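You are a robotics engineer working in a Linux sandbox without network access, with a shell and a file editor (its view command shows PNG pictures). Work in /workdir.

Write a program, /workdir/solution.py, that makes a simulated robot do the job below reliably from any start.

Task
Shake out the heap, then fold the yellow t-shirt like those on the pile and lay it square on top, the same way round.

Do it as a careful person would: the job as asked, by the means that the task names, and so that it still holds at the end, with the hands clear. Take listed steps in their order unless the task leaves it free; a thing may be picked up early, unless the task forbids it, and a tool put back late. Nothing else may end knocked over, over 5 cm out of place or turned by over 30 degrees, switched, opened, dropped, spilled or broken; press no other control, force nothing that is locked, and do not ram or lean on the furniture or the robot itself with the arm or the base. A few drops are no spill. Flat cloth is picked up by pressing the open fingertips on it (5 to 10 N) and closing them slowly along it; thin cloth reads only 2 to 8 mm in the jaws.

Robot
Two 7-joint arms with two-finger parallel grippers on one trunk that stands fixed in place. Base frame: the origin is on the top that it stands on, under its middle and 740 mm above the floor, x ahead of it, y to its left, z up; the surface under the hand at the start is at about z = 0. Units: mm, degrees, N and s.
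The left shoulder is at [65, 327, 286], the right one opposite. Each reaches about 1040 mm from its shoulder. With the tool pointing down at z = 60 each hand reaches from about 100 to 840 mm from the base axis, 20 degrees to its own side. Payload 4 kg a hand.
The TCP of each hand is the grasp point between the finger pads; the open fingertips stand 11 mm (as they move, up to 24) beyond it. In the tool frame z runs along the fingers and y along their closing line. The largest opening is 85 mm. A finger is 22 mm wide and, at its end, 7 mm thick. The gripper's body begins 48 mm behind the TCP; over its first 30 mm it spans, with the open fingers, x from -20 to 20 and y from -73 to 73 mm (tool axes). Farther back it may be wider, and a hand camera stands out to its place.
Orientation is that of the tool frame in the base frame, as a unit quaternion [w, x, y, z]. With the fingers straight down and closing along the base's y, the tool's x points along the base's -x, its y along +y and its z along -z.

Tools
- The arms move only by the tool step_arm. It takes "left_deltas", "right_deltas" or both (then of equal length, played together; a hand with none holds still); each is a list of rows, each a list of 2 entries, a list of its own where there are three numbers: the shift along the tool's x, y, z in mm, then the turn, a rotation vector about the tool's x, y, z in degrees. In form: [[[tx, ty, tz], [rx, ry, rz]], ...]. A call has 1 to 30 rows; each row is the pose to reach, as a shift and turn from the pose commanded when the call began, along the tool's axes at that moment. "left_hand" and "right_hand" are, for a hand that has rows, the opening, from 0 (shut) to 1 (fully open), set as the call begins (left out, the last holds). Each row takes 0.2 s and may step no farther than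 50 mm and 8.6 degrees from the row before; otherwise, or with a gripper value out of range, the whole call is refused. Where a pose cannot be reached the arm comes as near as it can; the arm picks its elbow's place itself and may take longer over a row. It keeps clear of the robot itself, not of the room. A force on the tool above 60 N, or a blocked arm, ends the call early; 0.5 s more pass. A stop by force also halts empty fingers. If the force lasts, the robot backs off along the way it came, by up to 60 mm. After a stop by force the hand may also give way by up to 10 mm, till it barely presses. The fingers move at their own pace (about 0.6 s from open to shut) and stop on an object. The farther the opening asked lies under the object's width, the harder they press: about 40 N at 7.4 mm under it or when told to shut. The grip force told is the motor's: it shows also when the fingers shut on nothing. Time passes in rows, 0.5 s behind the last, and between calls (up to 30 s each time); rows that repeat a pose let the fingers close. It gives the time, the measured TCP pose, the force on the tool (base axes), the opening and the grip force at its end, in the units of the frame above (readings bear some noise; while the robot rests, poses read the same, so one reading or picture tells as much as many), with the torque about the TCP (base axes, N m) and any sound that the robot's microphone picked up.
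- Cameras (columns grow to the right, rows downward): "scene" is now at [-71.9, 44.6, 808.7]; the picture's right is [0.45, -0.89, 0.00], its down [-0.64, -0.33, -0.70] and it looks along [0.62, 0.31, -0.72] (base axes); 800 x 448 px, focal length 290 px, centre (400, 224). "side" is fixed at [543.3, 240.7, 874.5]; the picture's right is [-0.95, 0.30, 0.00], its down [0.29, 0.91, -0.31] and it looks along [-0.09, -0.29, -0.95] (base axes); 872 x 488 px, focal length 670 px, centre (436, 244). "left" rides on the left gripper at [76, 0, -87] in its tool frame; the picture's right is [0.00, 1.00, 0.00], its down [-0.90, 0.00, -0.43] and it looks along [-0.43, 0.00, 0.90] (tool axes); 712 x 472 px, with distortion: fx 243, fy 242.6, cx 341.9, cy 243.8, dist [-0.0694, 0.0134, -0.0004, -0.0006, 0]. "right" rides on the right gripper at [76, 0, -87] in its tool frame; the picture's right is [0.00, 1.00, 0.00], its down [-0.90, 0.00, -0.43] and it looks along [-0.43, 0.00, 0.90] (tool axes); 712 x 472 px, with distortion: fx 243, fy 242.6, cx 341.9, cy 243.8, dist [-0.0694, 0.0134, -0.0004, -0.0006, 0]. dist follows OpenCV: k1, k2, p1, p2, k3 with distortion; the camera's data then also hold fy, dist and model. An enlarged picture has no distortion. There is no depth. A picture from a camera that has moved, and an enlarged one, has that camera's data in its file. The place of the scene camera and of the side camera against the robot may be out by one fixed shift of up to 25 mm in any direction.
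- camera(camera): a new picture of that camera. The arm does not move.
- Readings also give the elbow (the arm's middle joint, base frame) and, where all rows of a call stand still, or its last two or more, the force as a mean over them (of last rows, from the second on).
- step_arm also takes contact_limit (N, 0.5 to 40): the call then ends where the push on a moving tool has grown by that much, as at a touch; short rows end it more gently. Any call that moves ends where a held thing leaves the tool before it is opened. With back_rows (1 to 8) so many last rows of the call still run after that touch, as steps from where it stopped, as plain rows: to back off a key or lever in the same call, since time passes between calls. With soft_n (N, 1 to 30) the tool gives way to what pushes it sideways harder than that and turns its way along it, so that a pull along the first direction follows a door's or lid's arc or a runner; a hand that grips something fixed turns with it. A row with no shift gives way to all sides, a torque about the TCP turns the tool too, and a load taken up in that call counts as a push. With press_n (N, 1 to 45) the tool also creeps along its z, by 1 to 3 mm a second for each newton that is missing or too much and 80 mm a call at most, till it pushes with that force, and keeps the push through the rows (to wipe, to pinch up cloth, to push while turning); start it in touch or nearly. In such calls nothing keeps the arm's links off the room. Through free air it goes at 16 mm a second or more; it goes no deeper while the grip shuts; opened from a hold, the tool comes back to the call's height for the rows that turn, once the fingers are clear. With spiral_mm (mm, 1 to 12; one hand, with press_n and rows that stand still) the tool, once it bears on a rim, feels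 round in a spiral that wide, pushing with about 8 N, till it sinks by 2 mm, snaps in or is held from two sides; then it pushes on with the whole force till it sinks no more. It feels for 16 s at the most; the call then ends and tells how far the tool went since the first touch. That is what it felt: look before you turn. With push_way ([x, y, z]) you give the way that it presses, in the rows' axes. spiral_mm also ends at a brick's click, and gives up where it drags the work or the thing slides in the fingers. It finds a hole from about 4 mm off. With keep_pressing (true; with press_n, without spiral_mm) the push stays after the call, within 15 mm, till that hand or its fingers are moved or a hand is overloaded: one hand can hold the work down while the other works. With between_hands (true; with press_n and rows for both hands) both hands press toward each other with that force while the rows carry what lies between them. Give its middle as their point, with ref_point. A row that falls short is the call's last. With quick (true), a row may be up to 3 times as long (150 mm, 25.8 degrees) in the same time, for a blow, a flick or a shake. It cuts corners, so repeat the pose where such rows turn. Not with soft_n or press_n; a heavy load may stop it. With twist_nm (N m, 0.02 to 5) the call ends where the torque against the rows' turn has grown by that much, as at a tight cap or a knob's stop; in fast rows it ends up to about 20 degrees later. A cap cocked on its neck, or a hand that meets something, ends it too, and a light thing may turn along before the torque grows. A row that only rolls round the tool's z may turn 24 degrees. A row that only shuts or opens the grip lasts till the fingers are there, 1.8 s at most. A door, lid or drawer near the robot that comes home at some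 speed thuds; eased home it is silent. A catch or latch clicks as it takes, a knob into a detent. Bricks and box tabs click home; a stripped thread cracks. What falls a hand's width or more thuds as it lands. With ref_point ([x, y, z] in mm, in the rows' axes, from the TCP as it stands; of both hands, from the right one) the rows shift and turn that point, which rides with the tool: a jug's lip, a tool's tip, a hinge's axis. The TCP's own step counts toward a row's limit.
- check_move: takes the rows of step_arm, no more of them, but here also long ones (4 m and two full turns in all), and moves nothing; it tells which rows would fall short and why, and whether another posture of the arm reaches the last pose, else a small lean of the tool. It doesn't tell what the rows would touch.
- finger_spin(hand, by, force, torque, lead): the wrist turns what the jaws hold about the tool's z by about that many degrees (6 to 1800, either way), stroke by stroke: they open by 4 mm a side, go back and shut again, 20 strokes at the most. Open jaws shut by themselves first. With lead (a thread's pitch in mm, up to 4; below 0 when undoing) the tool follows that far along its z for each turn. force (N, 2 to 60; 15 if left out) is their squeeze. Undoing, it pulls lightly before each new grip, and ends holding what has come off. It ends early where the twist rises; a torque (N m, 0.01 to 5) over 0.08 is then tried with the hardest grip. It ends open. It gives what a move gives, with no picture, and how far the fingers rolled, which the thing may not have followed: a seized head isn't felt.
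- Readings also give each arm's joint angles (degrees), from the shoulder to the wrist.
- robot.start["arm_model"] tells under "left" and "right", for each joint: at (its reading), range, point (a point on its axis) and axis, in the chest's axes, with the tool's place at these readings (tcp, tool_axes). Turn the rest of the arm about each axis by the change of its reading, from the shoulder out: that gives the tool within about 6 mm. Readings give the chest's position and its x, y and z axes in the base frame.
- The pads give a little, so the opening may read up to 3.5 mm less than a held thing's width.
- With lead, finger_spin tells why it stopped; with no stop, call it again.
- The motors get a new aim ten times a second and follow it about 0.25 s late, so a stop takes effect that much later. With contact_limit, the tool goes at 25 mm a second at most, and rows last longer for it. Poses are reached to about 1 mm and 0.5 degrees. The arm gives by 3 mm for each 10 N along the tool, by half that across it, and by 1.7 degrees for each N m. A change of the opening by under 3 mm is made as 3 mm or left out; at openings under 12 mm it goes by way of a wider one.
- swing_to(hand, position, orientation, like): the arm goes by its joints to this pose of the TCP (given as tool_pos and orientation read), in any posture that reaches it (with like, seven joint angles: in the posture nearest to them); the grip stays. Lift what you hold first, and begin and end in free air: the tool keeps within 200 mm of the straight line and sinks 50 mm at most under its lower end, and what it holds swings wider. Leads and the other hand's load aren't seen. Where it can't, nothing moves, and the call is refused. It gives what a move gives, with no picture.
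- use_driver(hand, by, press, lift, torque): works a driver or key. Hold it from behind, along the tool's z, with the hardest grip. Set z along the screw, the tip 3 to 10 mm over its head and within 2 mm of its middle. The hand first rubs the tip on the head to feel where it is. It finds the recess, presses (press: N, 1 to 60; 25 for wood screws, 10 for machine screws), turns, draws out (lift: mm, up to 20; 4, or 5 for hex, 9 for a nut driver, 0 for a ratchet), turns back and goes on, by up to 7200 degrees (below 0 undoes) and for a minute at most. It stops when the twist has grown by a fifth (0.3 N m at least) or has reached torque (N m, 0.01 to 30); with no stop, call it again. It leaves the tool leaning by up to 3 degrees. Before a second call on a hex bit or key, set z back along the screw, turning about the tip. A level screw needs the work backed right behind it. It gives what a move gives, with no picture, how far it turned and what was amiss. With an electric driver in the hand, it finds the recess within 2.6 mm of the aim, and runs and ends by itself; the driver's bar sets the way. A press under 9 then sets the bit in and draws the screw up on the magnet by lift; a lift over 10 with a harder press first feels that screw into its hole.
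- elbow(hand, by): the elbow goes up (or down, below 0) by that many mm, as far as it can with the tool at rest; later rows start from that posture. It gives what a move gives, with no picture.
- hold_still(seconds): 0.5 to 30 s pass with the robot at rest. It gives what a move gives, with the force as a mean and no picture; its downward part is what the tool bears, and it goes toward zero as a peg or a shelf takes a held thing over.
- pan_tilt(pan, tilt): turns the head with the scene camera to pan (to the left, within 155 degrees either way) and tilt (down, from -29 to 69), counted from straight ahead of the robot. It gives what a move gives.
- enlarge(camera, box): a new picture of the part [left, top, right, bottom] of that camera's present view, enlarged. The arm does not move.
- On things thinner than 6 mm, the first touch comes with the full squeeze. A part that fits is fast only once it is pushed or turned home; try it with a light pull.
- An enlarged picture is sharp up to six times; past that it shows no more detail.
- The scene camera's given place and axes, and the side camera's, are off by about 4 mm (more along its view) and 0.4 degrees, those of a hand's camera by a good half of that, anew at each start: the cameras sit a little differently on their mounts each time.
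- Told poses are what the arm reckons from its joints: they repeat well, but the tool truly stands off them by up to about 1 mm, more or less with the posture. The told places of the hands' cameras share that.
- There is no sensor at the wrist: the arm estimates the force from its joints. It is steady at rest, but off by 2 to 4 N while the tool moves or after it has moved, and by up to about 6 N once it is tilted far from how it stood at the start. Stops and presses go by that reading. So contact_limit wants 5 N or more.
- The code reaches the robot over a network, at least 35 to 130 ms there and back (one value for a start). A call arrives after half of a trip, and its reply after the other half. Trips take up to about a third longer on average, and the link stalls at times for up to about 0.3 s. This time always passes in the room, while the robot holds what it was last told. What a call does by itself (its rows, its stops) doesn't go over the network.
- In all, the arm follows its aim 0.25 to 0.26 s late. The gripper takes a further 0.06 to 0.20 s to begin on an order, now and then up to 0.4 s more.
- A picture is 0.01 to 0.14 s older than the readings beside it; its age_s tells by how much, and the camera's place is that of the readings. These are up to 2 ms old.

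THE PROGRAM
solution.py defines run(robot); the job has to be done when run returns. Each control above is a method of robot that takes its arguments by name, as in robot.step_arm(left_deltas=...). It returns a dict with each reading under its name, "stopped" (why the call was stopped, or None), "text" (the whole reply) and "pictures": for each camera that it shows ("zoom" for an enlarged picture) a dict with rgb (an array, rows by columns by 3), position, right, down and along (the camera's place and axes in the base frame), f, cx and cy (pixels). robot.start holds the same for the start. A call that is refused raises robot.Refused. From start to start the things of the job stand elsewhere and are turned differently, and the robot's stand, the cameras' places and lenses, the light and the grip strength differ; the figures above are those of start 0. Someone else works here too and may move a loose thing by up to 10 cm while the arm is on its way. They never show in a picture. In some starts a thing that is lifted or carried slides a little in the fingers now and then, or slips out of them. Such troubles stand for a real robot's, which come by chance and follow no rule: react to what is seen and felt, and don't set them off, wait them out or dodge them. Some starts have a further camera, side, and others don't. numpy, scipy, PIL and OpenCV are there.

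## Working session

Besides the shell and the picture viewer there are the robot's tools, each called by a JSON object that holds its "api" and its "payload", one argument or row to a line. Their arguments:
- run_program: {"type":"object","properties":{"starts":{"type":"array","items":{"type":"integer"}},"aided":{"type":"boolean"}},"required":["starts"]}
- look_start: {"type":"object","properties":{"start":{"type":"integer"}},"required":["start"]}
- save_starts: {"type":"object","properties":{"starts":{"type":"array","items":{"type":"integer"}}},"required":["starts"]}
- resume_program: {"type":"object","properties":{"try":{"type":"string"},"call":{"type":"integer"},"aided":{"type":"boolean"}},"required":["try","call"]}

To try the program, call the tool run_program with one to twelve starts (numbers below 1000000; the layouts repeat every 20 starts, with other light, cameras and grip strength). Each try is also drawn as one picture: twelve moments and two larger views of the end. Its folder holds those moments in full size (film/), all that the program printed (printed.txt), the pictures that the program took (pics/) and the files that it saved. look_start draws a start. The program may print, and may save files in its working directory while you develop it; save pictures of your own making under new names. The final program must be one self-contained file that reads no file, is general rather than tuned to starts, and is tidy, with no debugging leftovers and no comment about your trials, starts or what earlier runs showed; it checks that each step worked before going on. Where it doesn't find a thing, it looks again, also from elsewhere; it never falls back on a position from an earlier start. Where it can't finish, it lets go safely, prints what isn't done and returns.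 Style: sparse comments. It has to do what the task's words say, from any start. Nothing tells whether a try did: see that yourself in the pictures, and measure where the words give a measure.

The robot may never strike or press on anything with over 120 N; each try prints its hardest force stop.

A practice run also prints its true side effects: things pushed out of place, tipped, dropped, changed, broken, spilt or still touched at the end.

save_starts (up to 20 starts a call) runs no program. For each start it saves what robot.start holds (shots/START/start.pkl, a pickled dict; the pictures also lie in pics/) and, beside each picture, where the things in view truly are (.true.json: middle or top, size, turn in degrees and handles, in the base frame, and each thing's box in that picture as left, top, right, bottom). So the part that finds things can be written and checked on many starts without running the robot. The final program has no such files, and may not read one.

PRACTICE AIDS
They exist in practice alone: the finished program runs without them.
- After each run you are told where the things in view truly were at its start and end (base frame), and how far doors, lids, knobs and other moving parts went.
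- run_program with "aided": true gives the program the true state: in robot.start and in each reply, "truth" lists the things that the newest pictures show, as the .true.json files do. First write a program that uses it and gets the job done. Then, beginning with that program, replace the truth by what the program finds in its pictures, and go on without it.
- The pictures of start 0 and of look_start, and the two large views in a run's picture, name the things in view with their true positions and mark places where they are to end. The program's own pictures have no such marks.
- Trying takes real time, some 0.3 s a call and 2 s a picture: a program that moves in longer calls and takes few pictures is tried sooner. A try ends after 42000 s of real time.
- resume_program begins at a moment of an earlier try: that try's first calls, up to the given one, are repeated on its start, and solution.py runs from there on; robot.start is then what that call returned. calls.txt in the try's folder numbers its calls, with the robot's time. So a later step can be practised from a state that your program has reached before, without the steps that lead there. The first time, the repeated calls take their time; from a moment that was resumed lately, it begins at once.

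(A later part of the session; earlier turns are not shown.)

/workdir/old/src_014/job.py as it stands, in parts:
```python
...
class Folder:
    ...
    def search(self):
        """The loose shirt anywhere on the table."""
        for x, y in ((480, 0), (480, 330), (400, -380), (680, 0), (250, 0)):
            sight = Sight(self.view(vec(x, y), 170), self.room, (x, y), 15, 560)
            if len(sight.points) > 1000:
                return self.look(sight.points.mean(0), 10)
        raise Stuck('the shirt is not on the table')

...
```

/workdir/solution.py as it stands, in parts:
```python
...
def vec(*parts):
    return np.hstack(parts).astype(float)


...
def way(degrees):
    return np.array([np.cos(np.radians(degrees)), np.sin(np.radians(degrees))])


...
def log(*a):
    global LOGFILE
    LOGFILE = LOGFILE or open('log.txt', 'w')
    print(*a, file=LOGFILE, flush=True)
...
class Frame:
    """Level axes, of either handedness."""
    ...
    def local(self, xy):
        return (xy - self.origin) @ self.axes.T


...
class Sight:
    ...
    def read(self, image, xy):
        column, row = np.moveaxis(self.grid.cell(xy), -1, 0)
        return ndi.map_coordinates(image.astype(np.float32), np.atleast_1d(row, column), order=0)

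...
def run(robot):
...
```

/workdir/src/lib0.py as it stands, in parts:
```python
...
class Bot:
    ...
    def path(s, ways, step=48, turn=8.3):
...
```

View /workdir/v/a.png

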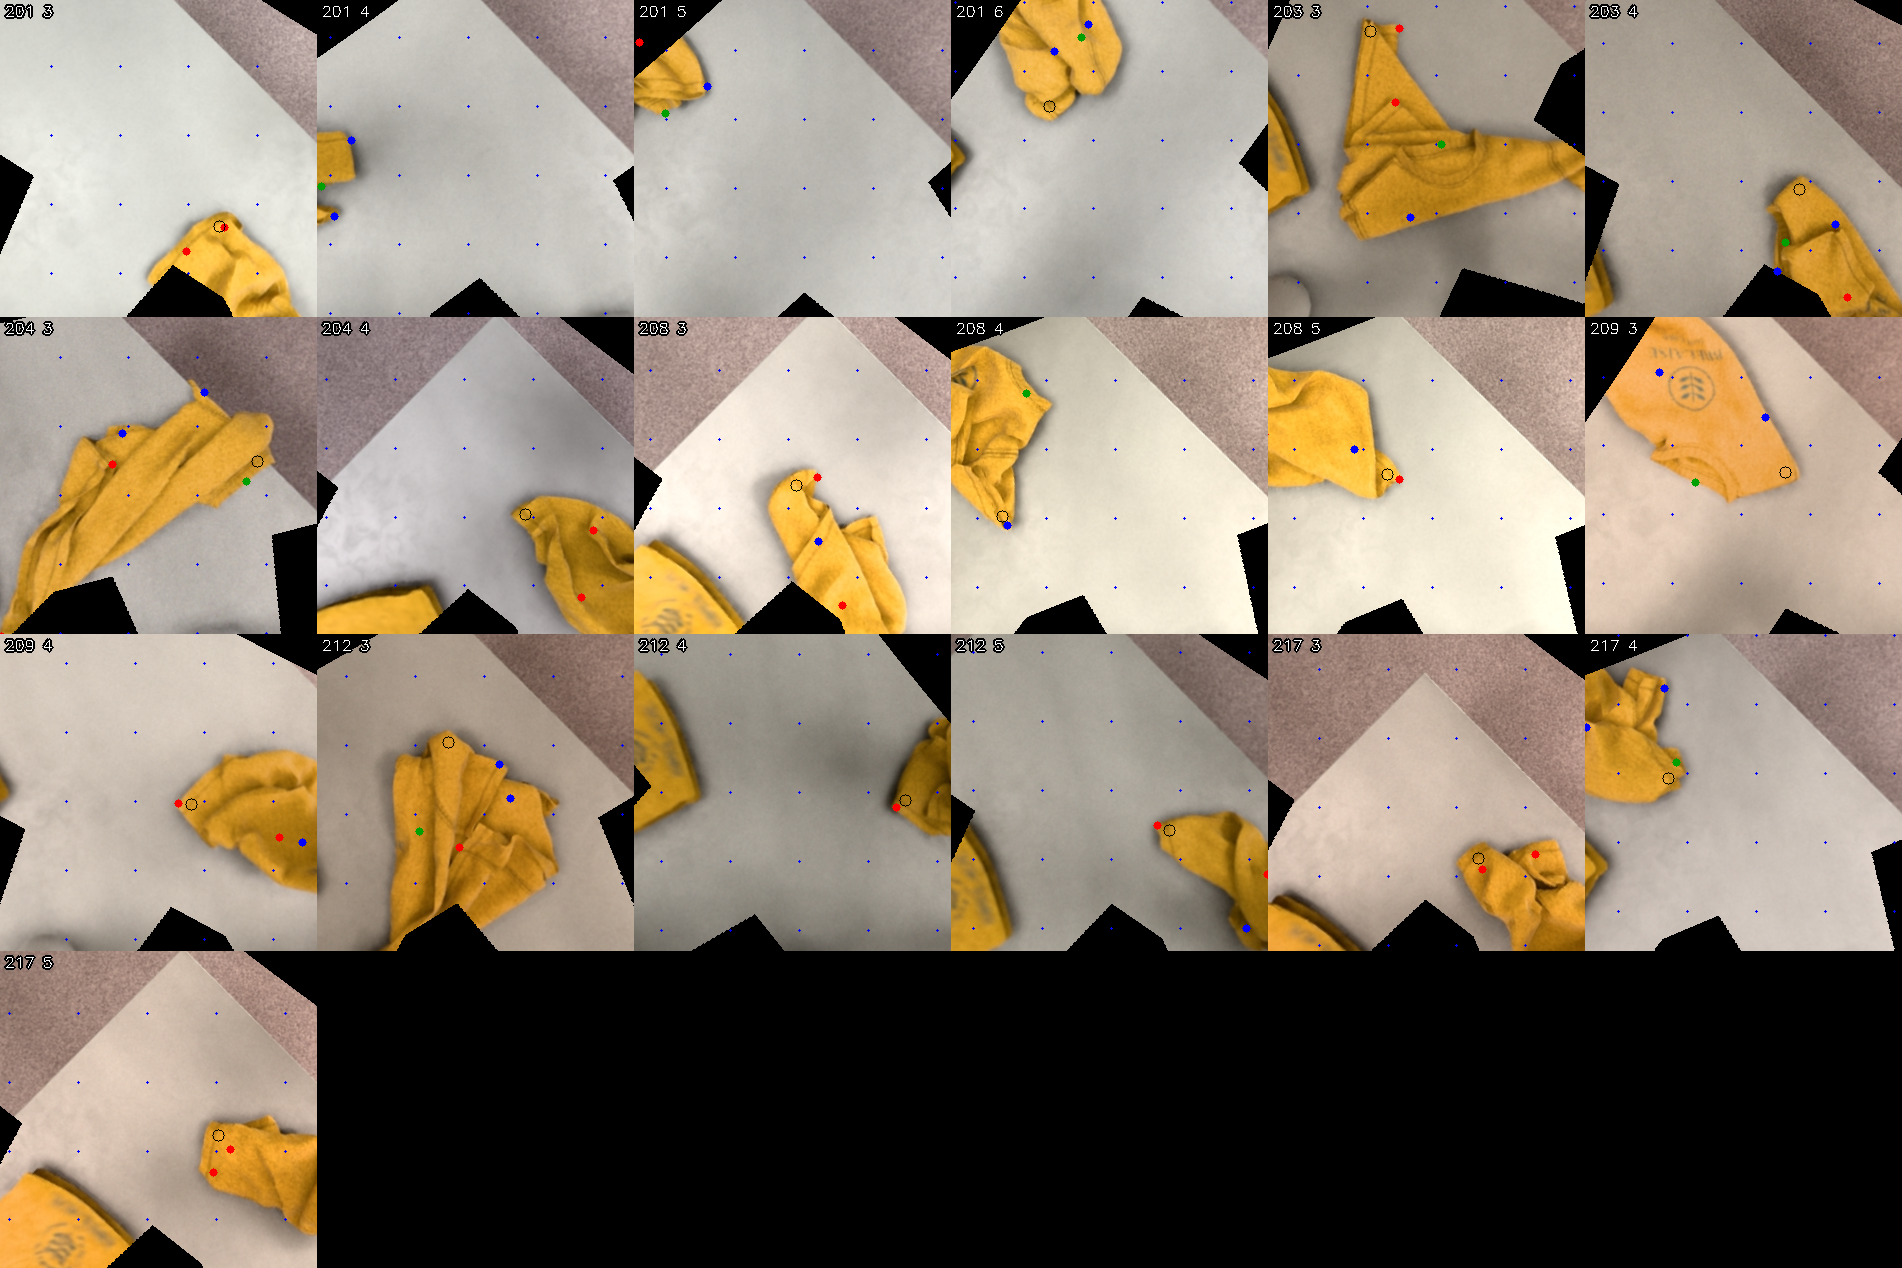

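```bash
cd /workdir && show(){ awk -v a=$2 -v b=$3 '{ if (match($0,/ t=[0-9.]+/)) t=substr($0,RSTART+3,RLENGTH-3)+0; if (t>=a && t<=b) print }' runs/016_start$1/log.txt | sed 's/ q\[[^]]*\]//g; s/  */ /g; s/\. / /g; s/\.\]/]/g; s/ C \[\[.*//' | cut -c1-170; }; show 204 113 146; echo; show 215 120 170 | grep -v 'neck\|ink\|sight'
```

```text
 #60 t=113.2 look/view 5 L[549 -53 424] F[0 1 1] w85.2 
 #61 camera left truth [[385, 202, 2], [542, -43, 2], [327, -338, 15], [610, -118, 9]] [380, -293, 13] 0.44 44.0
 sight 3 [509 -84]
 neck 8.8
 ink 641
shirt fit 0.88 [153 19] [-165 409] up True [200 387] [245 361] [135 421] [155 21]e [-165 409]right
 waist False [0.12, 0.06, 0.32, 0.0, 0.58, 0.3, 0.72]
 pairs 9.5[200 387][-165 409]1 12.3[245 361][-165 409]1 26.9[155 21][200 387]1
 #62 t=116.1 take_pair/pinch 8 L[ 549 -144 223] F[0 1 1] w38.4 
 #63 t=117.7 take_pair/pinch 5 L[ 549 -147 28] F[-0 1 0] w38.4 
 #64 t=118.7 take_pair/pinch 2 L[ 550 -146 26] F[-0 -0 1] w38.4 
 #65 t=120.5 take_pair/pinch 3 L[ 551 -147 26] F[-1 2 9] w3.6 
 #66 t=121.3 take_pair/pinch 1 L[ 548 -145 29] F[ 0 -0 2] w3.6 
 #67 t=124.7 spread/carry 13 L[442 70 478] F[0 0 0] w3.6 R[ 353 -182 478] F[-1 1 0] w4.0 
 #68 t=127.2 spread/stretch 7 L[455 100 478] F[-2 -4 0] w3.6 R[ 342 -213 478] F[ 2 4 -0] w4.0 STOP stopped in row 2 (right hand): the force on the tool changed by as much
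 #69 t=130.7 spread/shake 14 L[451 94 479] F[ 0 -2 0] w3.6 R[ 344 -207 477] F[1 2 1] w4.0 
 #70 camera side truth [[397, 97, 78], [302, -193, 118], [348, -216, 459], [483, 142, 452]] [368, -139, 452] 0.13 481.0
 #71 t=132.5 spread/stretch 6 L[456 101 478] F[-1 -5 1] w3.6 R[ 341 -216 478] F[1 4 0] w4.0 STOP stopped in row 1 (left hand): the force on the tool changed by as much as
span 323
 #72 t=134.3 advance/spread 5 L[256 170 442] F[-1 -3 0] w3.6 R[ 143 -136 443] F[1 3 1] w4.0 
 #73 camera side truth [[264, 160, 43], [104, -123, 83], [147, -145, 425], [289, 217, 419]] [167, -67, 417] 0.12 446.0
 #74 t=138.1 advance/spread 15 L[684 12 34] F[-1 -2 0] w3.6 R[ 573 -290 34] F[ 1 3 -0] w4.0 
 #75 camera side truth [[336, 160, 2], [236, -140, 12], [577, -299, 15], [717, 60, 9]] [596, -222, 7] 0.72 44.0
 #76 t=139.6 spread/release 1 L[687 14 34] F[-2 1 0] w36.4 R[ 574 -293 33] F[0 0 1] w36.0 
 #77 t=141.8 spread/release 4 L[722 -2 126] F[-1 -0 1] w36.4 R[ 613 -306 127] F[ 1 -1 0] w36.0 
 #78 t=145.6 look/view 12 L[393 94 423] F[1 1 1] w84.8 R[ 385 -219 424] F[-0 -1 -1] w85.2 
 #79 camera left truth [[337, 161, 2], [240, -142, 12], [532, -264, -89], [664, -1, -98]] [606, -151, -68] 0.68 43.0
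 #80 camera right truth [[337, 161, 2], [240, -142, 12], [532, -264, -89], [664, -1, -98]] [606, -151, -68] 0.68 43.0
 sight 4 [438 -70]
 neck 3.9
 ink 1788
shirt fit 0.92 [200 387] [-165 409] up True [-155 21] [-155 75]
 waist True [0.04, 0.03, 0.0, 1.0, 0.74, 0.0, 0.71]
 halve 2.5 35.6 27.5

 #67 t=122.2 spread/stretch 4 L[330 241 455] F[-1 -2 0] w3.2 R[ 415 -243 455] F[0 2 0] w3.6 STOP stopped in row 3 (right hand): the force on the tool changed by as much a
 #68 t=126.5 spread/shake 14 L[332 227 456] F[-2 -0 -0] w3.2 R[ 411 -230 456] F[ 1 -2 -0] w3.6 
 #69 camera side truth [[284, 170, 62], [342, -164, 87], [419, -236, 431], [308, 278, 417]] [370, 30, 346] 0.21 448.0
 #70 t=128.3 spread/stretch 3 L[330 241 455] F[-1 -3 0] w3.2 R[ 414 -244 456] F[ 2 1 -0] w3.6 STOP stopped in row 2 (right hand): the force on the tool changed by as much
span 463
 #71 t=130.6 advance/spread 5 L[131 193 423] F[-2 0 1] w3.2 R[ 209 -264 420] F[ 0 -1 -0] w3.6 
 #72 camera side truth [[138, 143, 24], [188, -190, 49], [217, -270, 395], [107, 243, 382]] [169, -4, 311] 0.13 413.0
 #73 t=134.9 advance/spread 14 L[561 262 34] F[-2 0 2] w3.2 R[ 637 -184 33] F[ 0 -3 1] w3.6 
 TRUE PILE [([310.0, 316.0], 39.0)]
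 #74 camera side truth [[200, 176, 7], [272, -165, 11], [645, -190, 8], [532, 314, 13]] [516, 57, 2] 0.77 36.0
 #75 t=136.3 spread/release 1 L[561 264 34] F[-2 1 2] w36.4 R[ 640 -184 34] F[ 0 -2 1] w36.4 
 #76 t=138.4 spread/release 4 L[603 271 126] F[0 1 1] w36.4 R[ 680 -176 126] F[ 0 -1 2] w36.4 
 #77 t=142.5 look/view 13 L[360 165 424] F[-2 1 1] w85.2 R[ 362 -153 425] F[ 1 -0 -1] w85.2 
 #78 camera left truth [[200, 176, 6], [272, -165, 11], [639, -179, -24], [541, 320, 10]] [516, 56, 2] 0.78 33.0
 #79 camera right truth [[200, 176, 6], [272, -165, 11], [639, -179, -24], [541, 320, 10]] [516, 56, 2] 0.78 33.0
shirt fit 0.95 [200 387] [-213 382] up True [155 21] [-155 21] [-155 75] [245 361]e
 waist True [0.0, 0.0, 0.38, 1.0, 0.0, 0.0, 1.0]
 halve 0.1 8.5 8.8
 #80 t=146.0 take_pair/pinch 7 L[441 180 223] F[-2 1 1] w37.6 R[489 -97 224] F[ 1 -1 -1] w37.6 
 #81 t=147.6 take_pair/pinch 5 L[442 179 28] F[-1 1 1] w38.0 R[490 -97 28] F[-0 -1 2] w37.6 
 #82 t=148.6 take_pair/pinch 2 L[441 178 25] F[-1 2 3] w38.0 R[491 -96 26] F[0 1 3] w37.6 
 #83 t=150.3 take_pair/pinch 3 L[442 179 26] F[-0 -0 5] w3.6 R[492 -96 27] F[ 1 -0 6] w3.6 
 #84 t=151.1 take_pair/pinch 1 L[440 179 29] F[-0 1 0] w3.6 R[489 -97 30] F[ 0 -2 0] w3.6 
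 #85 t=154.0 spread/carry 8 L[335 104 311] F[-1 0 0] w3.6 R[ 475 -139 309] F[0 1 0] w3.6 
 #86 t=156.7 spread/shake 10 L[335 105 310] F[-0 0 -0] w3.6 R[ 476 -139 311] F[-0 -1 -1] w3.6 
 TRUE PILE [([321.0, 318.0], 50.0)]
 #87 camera side truth [[309, 121, 58], [466, -148, 66], [525, -196, 134], [359, 185, 144]] [436, 12, 70] 0.18 302.0
span 280
 #88 t=158.9 halve/spread 4 L[462 176 274] F[0 1 0] w3.6 R[602 -67 275] F[-0 -0 -1] w3.6 
 #89 t=162.3 halve/spread 10 L[209 31 35] F[-2 0 1] w3.6 R[ 351 -213 34] F[ 2 -2 1] w3.6 
 #90 camera side truth [[380, 163, 2], [510, -139, 11], [477, -178, 1], [270, 121, 1]] [463, 27, 6] 0.47 38.0
 #91 t=163.7 spread/release 1 L[210 32 34] F[-0 0 0] w36.4 R[ 350 -212 33] F[ 1 -2 -1] w36.4 
 #92 t=165.3 spread/release 4 L[173 11 127] F[-1 1 -0] w36.4 R[ 313 -233 127] F[-0 -4 0] w36.8 
 #93 t=167.9 measure_pile/view_pile 10 R[ 432 -503 355] F[-0 -1 -2] w36.8 
 #94 t=169.7 measure_pile/view_pile 5 L[262 219 363] F[-1 1 -1] w85.2 
 #95 camera left truth [[380, 163, 2], [510, -139, 11], [477, -178, 1], [270, 121, 1]] [463, 28, 6] 0.49 37.0
```

```bash
cd /workdir && cat > tools/ends.py <<'EOF'
"ends.py run...: truth in the pile's frame during the stack"
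import sys,re,ast,numpy as np; sys.path[:0]=['/workdir']
import solution as S
full='-v' in sys.argv
for a in sys.argv[1:]:
    if a[0]=='-': continue
    L=open(f'/workdir/runs/{a}/log.txt').read().split('\n'); on=False; last=None
    for l in L:
        m=re.search(r'TRUE PILE (.*)',l)
        if m: (c,y),=ast.literal_eval(m[1])[:1]; F=S.Frame(S.vec(c),S.way(y),S.way(y+90))
        if l.startswith('   halved'): hv=l
        if l.startswith('   stack'): side=int(re.search(r'side (\S+)',l)[1]); on=True; k=-side; print(a,hv[10:],'side',side)
        loc=lambda p:[int(round(v)) for v in (*(F.local(S.vec(p[:2]))*[k,1]),p[2])]
        if on and full and re.search(r'(advance/stack|stack/release)',l):
            print('   ',l.split()[1],*[h+str(loc(np.array(v.split(),float))) for h,v in re.findall(r' ([LR])\[([^\]]*)\]',l)],'STOP' in l)
        t=re.search(r'truth (\[\[.*?\]\]) (\[.*?\]) (\S+) (\S+) C (.*)',l)
        if on and t:
            s=f"      hem {[loc(p) for p in ast.literal_eval(t[1])[:2]]} cuffs {[loc(p) for p in ast.literal_eval(t[1])[2:]]} neck {loc(ast.literal_eval(t[2]))} top {t[4]} C {[loc(p)[:2] for p in ast.literal_eval(t[5])]}"
            if full and s!=last: print(s)
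            last=s
        if on and (l.startswith('stack ') or 'LOST' in l or 'shirt fit' in l): print(last if not full else '','\n     ',l); on=False
EOF
python tools/ends.py -v 016_start{200,202,207,215} | cut -c1-210; grep -l "camera scene" runs/016_*/log.txt | xargs grep -c "camera scene"
```

```text
016_start200 [ 348. -103.] 66 length 235 mark 57.0 [0.0, 0.0, 0.0, 0.019, 0.029] side 1
    t=190.2 L[100, 79, 453] R[117, -102, 452] False
      hem [[113, 115, 371], [115, 99, 159]] cuffs [[77, -6, 56], [142, 5, 312]] neck [95, 105, 317] top 445.0 C [[63, -111], [89, 115], [113, 115], [136, -114]]
      hem [[113, 116, 371], [109, 99, 159]] cuffs [[70, -6, 57], [142, 5, 312]] neck [93, 104, 317] top 445.0 C [[60, -111], [85, 115], [113, 116], [136, -114]]
    t=195.7 L[-112, 74, 263] R[-84, -105, 258] False
      hem [[-95, 111, 182], [-7, 88, 54]] cuffs [[65, -5, 46], [-67, 3, 122]] neck [-110, 101, 128] top 255.0 C [[-119, -123], [-113, 117], [-4, 90], [34, -58]]
      hem [[-96, 112, 181], [-7, 88, 54]] cuffs [[65, -5, 46], [-72, 2, 121]] neck [-111, 101, 128] top 255.0 C [[-119, -124], [-114, 117], [-4, 90], [34, -58]]
    t=199.6 L[76, 78, 80] R[96, -102, 84] False
      hem [[55, 115, 43], [8, 78, 43]] cuffs [[66, -6, 42], [0, 9, 58]] neck [-16, 105, 51] top 86.0 C [[-73, -129], [-73, 117], [98, 116], [101, -120]]
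    t=201.1 L[77, 78, 81] R[96, -102, 85] False
    t=202.5 L[105, 132, 173] R[129, -154, 176] False
      hem [[54, 113, 43], [8, 78, 43]] cuffs [[66, -6, 42], [-1, 9, 58]] neck [-11, 106, 51] top 86.0 C [[-71, -128], [-69, 117], [111, 118], [110, -113]]
 
      stack [-14.  -4.] -1.2 [205. 229.] 64.0 mark [ 14. -48.] out 14
016_start202 [313. -18.] 66 length 244 mark 60.0 [0.0, 0.0, 0.0, 0.001, 0.019] side -1
    t=201.8 L[103, 75, 451] R[53, -108, 434] False
      hem [[122, 100, 143], [117, 105, 382]] cuffs [[132, -8, 303], [69, -4, 69]] neck [98, 110, 329] top 444.0 C [[132, 95], [95, 127], [37, -111], [132, -92]]
      hem [[122, 100, 143], [117, 105, 383]] cuffs [[135, -6, 302], [71, 0, 68]] neck [98, 112, 329] top 443.0 C [[131, 97], [95, 127], [37, -110], [131, -91]]
    t=207.7 L[-109, 76, 262] R[-130, -102, 261] False
      hem [[5, 101, 48], [-98, 107, 194]] cuffs [[-73, 9, 106], [52, -4, 49]] neck [-126, 116, 144] top 254.0 C [[52, -20], [5, 101], [-127, 130], [-124, -120]]
      hem [[6, 100, 47], [-98, 107, 193]] cuffs [[-82, 10, 104], [52, -4, 49]] neck [-130, 116, 144] top 254.0 C [[52, -20], [6, 100], [-127, 130], [-124, -120]]
    t=210.8 L[94, 77, 84] R[68, -110, 71] False
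      hem [[6, 100, 43], [59, 106, 43]] cuffs [[-21, 11, 53], [54, -4, 42]] neck [-1, 117, 49] top 82.0 C [[95, -115], [103, 114], [-89, 123], [-87, -110]]
    t=212.2 L[95, 76, 85] R[70, -112, 74] False
    t=215.9 L[127, 128, 176] R[96, -163, 164] False
      hem [[7, 99, 43], [61, 106, 43]] cuffs [[-20, 11, 54], [55, -5, 43]] neck [5, 114, 51] top 84.0 C [[117, -117], [112, 111], [-82, 122], [-88, -109]]
 
      stack [13. -0.] 6.5 [211. 235.] 64.0 mark [ -7. -45.] out 9
016_start207 [236. -22.] 29 length 243 mark 53.0 [0.0, 0.0, 0.0, 0.0, 0.014] side -1
    t=195.9 L[100, 66, 455] R[71, -114, 450] False
      hem [[113, 114, 151], [100, 98, 400]] cuffs [[121, -5, 311], [63, -1, 59]] neck [85, 100, 323] top 444.0 C [[119, 110], [80, 111], [45, -114], [128, -105]]
      hem [[114, 113, 151], [100, 98, 400]] cuffs [[122, -4, 311], [67, -2, 59]] neck [85, 100, 324] top 444.0 C [[120, 110], [80, 111], [48, -115], [128, -105]]
    t=202.0 L[-111, 72, 264] R[-114, -110, 263] False
      hem [[-8, 115, 56], [-111, 104, 209]] cuffs [[-88, 8, 117], [64, 0, 47]] neck [-131, 101, 133] top 253.0 C [[-8, 115], [-139, 110], [-120, -126], [12, -98]]
      hem [[-8, 115, 56], [-112, 103, 209]] cuffs [[-97, 8, 116], [64, 0, 47]] neck [-127, 103, 134] top 254.0 C [[-8, 115], [-137, 111], [-120, -126], [12, -98]]
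    t=205.0 L[94, 67, 86] R[87, -113, 85] False
      hem [[-1, 111, 45], [78, 100, 53]] cuffs [[1, 8, 56], [65, 0, 42]] neck [-10, 103, 57] top 76.0 C [[102, 111], [-89, 122], [-97, -119], [91, -130]]
      hem [[-1, 111, 45], [78, 100, 53]] cuffs [[1, 8, 56], [65, 0, 42]] neck [-10, 103, 57] top 77.0 C [[102, 111], [-89, 122], [-97, -119], [92, -131]]
    t=206.5 L[93, 67, 86] R[85, -114, 85] False
    t=208.7 L[124, 120, 177] R[113, -167, 175] False
      hem [[-1, 111, 45], [77, 101, 53]] cuffs [[2, 8, 55], [65, 0, 43]] neck [-9, 103, 57] top 72.0 C [[107, 114], [-89, 122], [-96, -119], [101, -131]]
 
      stack [ 5. -1.] 0.2 [209. 240.] 58.0 mark [-16. -57.] out 5
016_start215 [ 258. -102.] 29 length 249 mark 64.0 [0.0, 0.0, 0.0, 0.0, 0.017] side 1
    t=190.6 L[101, 71, 452] R[106, -111, 452] False
      hem [[108, 108, 373], [106, 87, 152]] cuffs [[57, 26, 74], [133, -5, 293]] neck [91, 112, 345] top 446.0 C [[50, -103], [86, 129], [117, 110], [132, -120]]
      hem [[107, 109, 373], [111, 87, 152]] cuffs [[60, 25, 73], [130, -5, 293]] neck [90, 111, 345] top 446.0 C [[51, -103], [82, 129], [117, 110], [132, -120]]
    t=194.4 L[-113, 70, 263] R[-96, -111, 259] False
      hem [[-106, 109, 185], [-7, 85, 43]] cuffs [[40, 20, 44], [-82, -1, 101]] neck [-123, 112, 157] top 256.0 C [[-129, -119], [-128, 129], [3, 81], [-56, -109]]
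      hem [[-105, 109, 185], [-7, 85, 43]] cuffs [[40, 20, 44], [-90, -1, 101]] neck [-123, 112, 157] top 256.0 C [[-129, -119], [-127, 129], [3, 81], [-56, -110]]
    t=197.7 L[77, 70, 80] R[94, -110, 86] False
      hem [[54, 111, 51], [-4, 86, 43]] cuffs [[41, 21, 42], [-24, 4, 63]] neck [12, 113, 48] top 85.0 C [[-69, -123], [-89, 107], [96, 115], [95, -126]]
    t=199.2 L[76, 70, 80] R[93, -110, 84] False
    t=200.8 L[105, 122, 170] R[124, -163, 176] False
      hem [[56, 111, 51], [-4, 86, 43]] cuffs [[41, 21, 42], [-22, 4, 63]] neck [20, 115, 48] top 88.0 C [[-74, -107], [-81, 110], [108, 117], [110, -126]]
 
      stack [-12.  -4.] -0.3 [210. 240.] 58.0 mark [  1. -39.] out 11
runs/016_start200/log.txt:1
runs/016_start201/log.txt:1
runs/016_start202/log.txt:1
runs/016_start203/log.txt:1
runs/016_start204/log.txt:1
runs/016_start206/log.txt:1
runs/016_start207/log.txt:1
runs/016_start208/log.txt:1
runs/016_start209/log.txt:1
runs/016_start212/log.txt:1
runs/016_start215/log.txt:1
runs/016_start217/log.txt:1
```

```bash
cd /workdir; wc -l src/*.py; cat build.sh; cat src/head.py src/devlog.py src/vision.py
```

```text
    38 src/devlog.py
    13 src/e2.py
    96 src/e3.py
    21 src/e4.py
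    30 src/expbase.py
    39 src/head.py
   605 src/job.py
    83 src/lib0.py
   226 src/motion.py
   178 src/room.py
   249 src/shirt.py
   150 src/vision.py
    33 src/xh.py
    33 src/xh2.py
    42 src/xk.py
    43 src/xq.py
  1879 total
#!/bin/sh
# dev build by default; "final" strips the #DEV lines
cd /workdir/src
if [ "$1" = final ]; then cat head.py vision.py motion.py room.py shirt.py job.py | grep -v '#DEV' > ../solution.py
else cat head.py devlog.py vision.py motion.py room.py shirt.py job.py > ../solution.py; fi
import collections
import itertools

import cv2
import numpy as np
from scipy import ndimage as ndi, optimize, stats
from scipy.spatial.transform import Rotation as Rot

UP = np.array([0.0, 0.0, 1.0])


def vec(*parts):
    return np.hstack(parts).astype(float)


def norm(v):
    return np.linalg.norm(v, axis=-1)


def unit(v):
    return np.asarray(v, float) / (norm(v) + 1e-9)


def way(degrees):
    return np.array([np.cos(np.radians(degrees)), np.sin(np.radians(degrees))])


def bearing(v):
    return np.degrees(np.arctan2(v[1], v[0]))


def across(v):
    return np.array([-v[1], v[0]])


def wrap(degrees, span=360.0):
    return (degrees + span / 2) % span - span / 2


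import time, pickle, sys, traceback
np.set_printoptions(precision=0, suppress=True, linewidth=200)
LOGFILE = None; SNAP = True
def log(*a):
    global LOGFILE
    LOGFILE = LOGFILE or open('log.txt', 'w')
    print(*a, file=LOGFILE, flush=True)
class Logged:
    def __init__(s, robot):
        s.r = robot; s.start = robot.start; s.Refused = robot.Refused; s.t0 = time.time(); s.n = 0; s.truth = None; s.P_ = None
        s.keep(robot.start)
    def keep(s, r):
        T = [t for t in r.get('truth') or [] if 'own_corners' in t]
        if T: s.truth = T[0]
        P = [(np.round(t['centre'][:2]).tolist(), t.get('yaw')) for t in r.get('truth') or [] if t['name'].startswith('folded') and t['centre'][2] > 20]
        if P and P != getattr(s, 'P_', None): s.P_ = P; log('   TRUE PILE', P)
        return bool(T)
    def __getattr__(s, name):
        def call(**kw):
            L = getattr(s.r, name)(**kw); s.n += 1
            who = [f.name for f in traceback.extract_stack()[:-1] if f.name[0] not in '<_' and f.name not in ('move', 'picture', 'call', 'run', 'swing', 'go')][-2:]
            if name in ('camera', 'enlarge'):
                if s.keep(L): log(f"  #{s.n} {name} {kw['camera']} truth", np.array(s.truth['own_corners']).astype(int).tolist(), np.array(s.truth['neck']).astype(int).tolist(), s.truth['lies_open'], s.truth['top_z'], 'C', np.array(s.truth['corners']).astype(int).tolist())
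                else: log(f"  #{s.n} {name} {kw['camera']}")
            elif name == 'check_move': log(f"  #{s.n} check", {k: v for k, v in L.items() if k != 'pictures'})
            elif 'time' in L:
                ex = [l for l in L['text'].split('\n') if not l.startswith(('left_', 'right_', 'chest', 'head', 'time', 'left joints', 'right joints'))]
                n = len(kw.get('left_deltas') or kw.get('right_deltas') or [])
                hs = [h for h in ('left', 'right') if h + '_deltas' in kw or kw.get('hand') == h]
                log(f"  #{s.n} t={L['time']} {'/'.join(who)} {name if name != 'step_arm' else n}", *[f"{h[0].upper()}{vec(L[h+'_tool_pos'])} F{vec(L[h+'_ft_force'])} w{L[h+'_grip_width']} q{vec(L[h+'_joint angles'])}" for h in hs], 'STOP ' + str(L['stopped']) if L['stopped'] else '', 'NOTE ' + str(ex) if ex else '')
                if SNAP and name == 'step_arm' and (who[-1] in ('spread', 'shake', 'stack', 'take_tail') and n > 4):
                    for c in ['side' if 'side' in s.start['pictures'] else 'scene'] + (hs[:1] if who[-1] == 'stack' else []): s.camera(camera=c)
            return L
        return call
DUMPS = [0]
def dump(sight):
    im = np.dstack([sight.known * 90 + sight.ink * 160, sight.known * 90 + sight.cloth * 120 - sight.ink * 200, sight.known * 90 + sight.cloth * 160 - sight.ink * 200]).clip(0, 255).astype(np.uint8)
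    DUMPS[0] += 1; cv2.imwrite(f'sight{DUMPS[0]:02d}.png', np.ascontiguousarray(im[::-1, ::-1].transpose(1, 0, 2))); log('   sight', DUMPS[0], sight.grid.centre)
# ---------------------------------------------------------------- pictures

def project(pic, pts):
    d = np.asarray(pts, float) - pic['position']
    z = d @ pic['along']
    x, y = d @ pic['right'] / np.maximum(z, 1), d @ pic['down'] / np.maximum(z, 1)
    ok = z > 10
    if pic.get('dist') is not None:
        k1, k2, p1, p2, k3 = pic['dist']
        r = np.minimum(x * x + y * y, 5)
        ok &= r < 5
        s = 1 + r * (k1 + r * (k2 + r * k3))
        x, y = x * s + 2 * p1 * x * y + p2 * (r + 2 * x * x), y * s + p1 * (r + 2 * y * y) + 2 * p2 * x * y
    u, v = pic['cx'] + pic['f'] * x, pic['cy'] + pic.get('fy', pic['f']) * y
    return np.where(ok, u, -1e4), np.where(ok, v, -1e4)


def sample(pic, pts, image=None):
    """The picture's values at these places, and whether each is in view."""
    image = pic['rgb'] if image is None else image
    u, v = project(pic, pts)
    seen = (u > 1) & (v > 1) & (u < image.shape[1] - 1) & (v < image.shape[0] - 1)
    u, v = (np.clip(c - .5, -9, 9999).astype(np.float32) for c in (u, v))
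    return cv2.remap(image, u, v, cv2.INTER_LINEAR, borderMode=cv2.BORDER_REPLICATE), seen


class Grid:
    """A level raster: columns along the heading, rows along the heading plus 90 degrees."""

    def __init__(self, centre, half, res, heading=0.0):
        self.centre, self.res = np.array(centre[:2], float), res
        self.axes = np.array([way(heading), way(heading + 90)])
        self.n = int(half / res)
        k = np.arange(-self.n, self.n + 1)
        self.xy = self.place(np.stack(np.meshgrid(k, k), -1) + self.n)

    def place(self, cell):
        return self.centre + (np.asarray(cell, float) - self.n) * self.res @ self.axes

    def cell(self, xy):
        return (np.asarray(xy, float)[..., :2] - self.centre) @ self.axes.T / self.res + self.n

    def at(self, z):
        return np.dstack([self.xy, np.broadcast_to(z, self.xy.shape[:2])])

    def fill(self, polygon):
        mask = np.zeros(self.xy.shape[:2], np.uint8)
        return cv2.fillPoly(mask, [np.round(self.cell(polygon) * 8).astype(np.int32)], 1, shift=3) > 0


def disc(radius):
    n = 2 * int(round(radius)) + 1
    return cv2.getStructuringElement(cv2.MORPH_ELLIPSE, (n, n))


def morph(mask, op, radius):
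    return cv2.morphologyEx(mask.astype(np.uint8), op, disc(radius)) > 0


def hsv(rgb):
    return np.moveaxis(cv2.cvtColor(rgb.astype(np.float32) / 255, cv2.COLOR_RGB2HSV), -1, 0)


def yellow(rgb):
    hue, saturation, value = hsv(rgb)
    return (hue > 27) & (hue < 64) & (saturation > .4) & (value > .12)


def on_hand(pic):
    return pic.get('dist') is not None


def covered(pic):
    """Pixels of a hand camera's picture that its own gripper or the other arm covers."""
    rows, cols = pic['rgb'].shape[:2]
    x, y = np.meshgrid((np.arange(cols) - pic['cx']) / pic['f'], (np.arange(rows) - pic['cy']) / pic['f'])
    fingers = (np.abs(x) > .28 - .25 * (y - .1)) & (np.abs(x) < .52 + 1.6 * (y - .1)) & (y > .08)
    mask = ((fingers | (y > .55)) & on_hand(pic)).astype(np.uint8)
    for centre, radius in zip(*pic.get('other arm', ())):
        u, v = project(pic, centre)
        if u > -1e4:
            cv2.circle(mask, (int(u), int(v)), int(1.15 * radius * pic['f'] / ((centre - pic['position']) @ pic['along'])), 1, -1)
    return mask


def look_down(pic, grid, z):
    """The picture laid on a level at height z, and where it shows that level."""
    rgb, seen = sample(pic, grid.at(z))
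    hidden, _ = sample(pic, grid.at(z), covered(pic))
    return rgb, seen & (hidden == 0)


def find_table(pics):
    """The table's outline, as the outward normals of its four edges and their offsets."""
    grid = Grid((250, 0), 900, 4)
    near = norm(grid.xy - (220, 0)) < 220
    votes, slopes = [], []
    for pic in pics:
        rgb, seen = look_down(pic, grid, 0)
        seen &= ~morph(yellow(rgb), cv2.MORPH_DILATE, 4) & (norm(grid.xy - pic['position'][:2]) < 1.6 * pic['position'][2])
        if (near & seen).sum() < 300:
            continue
        log = np.log(pic['rgb'].astype(np.float32) + 10)
        grey = log.mean(2)
        grain = cv2.medianBlur(np.abs(cv2.GaussianBlur(grey, (0, 0), .7) - cv2.GaussianBlur(grey, (0, 0), 2)), 5)
        tone = np.dstack([cv2.GaussianBlur(log - grey[..., None], (0, 0), 1.2), grey * .1, np.minimum(grain, .02) * 3])
        tone = np.dstack([sample(pic, grid.at(0), tone[..., i].copy())[0] for i in range(5)])
        apart = norm(tone - np.median(tone[near & seen], axis=0))
        votes.append(np.where(seen, np.clip(2 - apart / .03, 0, 1), np.nan))
        if on_hand(pic):
            slopes.append((seen, np.gradient(ndi.gaussian_filter(tone[..., :4], (1, 1, 0)), axis=(1, 0))))
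    known = np.isfinite(votes).any(0)
    places, top = grid.xy[known], np.nanmean(np.array(votes)[:, known], 0) - .6

    def outline(heading):
        normals = np.array([way(heading + 90 * k) for k in range(4)])
        reach = places[::3] @ normals.T
        offsets, total = np.full(4, 200.0), 0
        for k in list(range(4)) * 3:
            within = np.delete(reach < offsets, k, 1).all(1)
            gain = np.cumsum(np.bincount(((reach[within, k] + 2000) / 4).astype(int), top[::3][within], 1000))
            offsets[k], total = (550 + gain[550:].argmax() + 1) * 4 - 2000, gain[550:].max()
        return total, heading, offsets

    def first_edge(heading, offsets, k):
        """The innermost straight step in tone that the hands' pictures share."""
        normals = np.array([way(heading + 90 * i) for i in range(4)])
        reach = grid.xy @ normals.T
        within = np.delete(reach < offsets - 20, k, 2).all(2) & (reach[..., k] > 200)
        steps = []
        for seen, (dx, dy) in slopes:
            line = (reach[within & seen, k] / 3).astype(int)
            slope = (dx * normals[k, 0] + dy * normals[k, 1])[within & seen]
            count = np.bincount(line, minlength=600)
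            steps.append(np.where(count > 25, norm(np.stack([np.bincount(line, s, 600) for s in slope.T], 1)) / (count + 1), np.nan))
        shared = np.isfinite(steps).sum(0) > 1
        step = np.zeros(600)
        step[shared] = np.exp(np.nanmean(np.log(np.array(steps)[:, shared] + 1e-4), 0))
        step[int(offsets[k] / 3) + 12:] = 0
        if step.max() < .003:
            return 0, offsets[k]
        first = np.argmax(step > max(.003, .5 * step.max()))
        return step.max(), (first + step[first:first + 6].argmax() + .5) * 3

    _, heading, offsets = max((outline(a) for a in np.arange(0, 90, 3.0)), key=lambda o: o[0])
    edges = {turn: np.array([first_edge(turn, offsets, k) for k in range(4)]) for turn in heading + np.arange(-3, 3.1, 1)}
    heading = max(edges, key=lambda turn: edges[turn][:, 0].sum())
    return np.array([way(heading + 90 * k) for k in range(4)]), edges[heading][:, 1]
```

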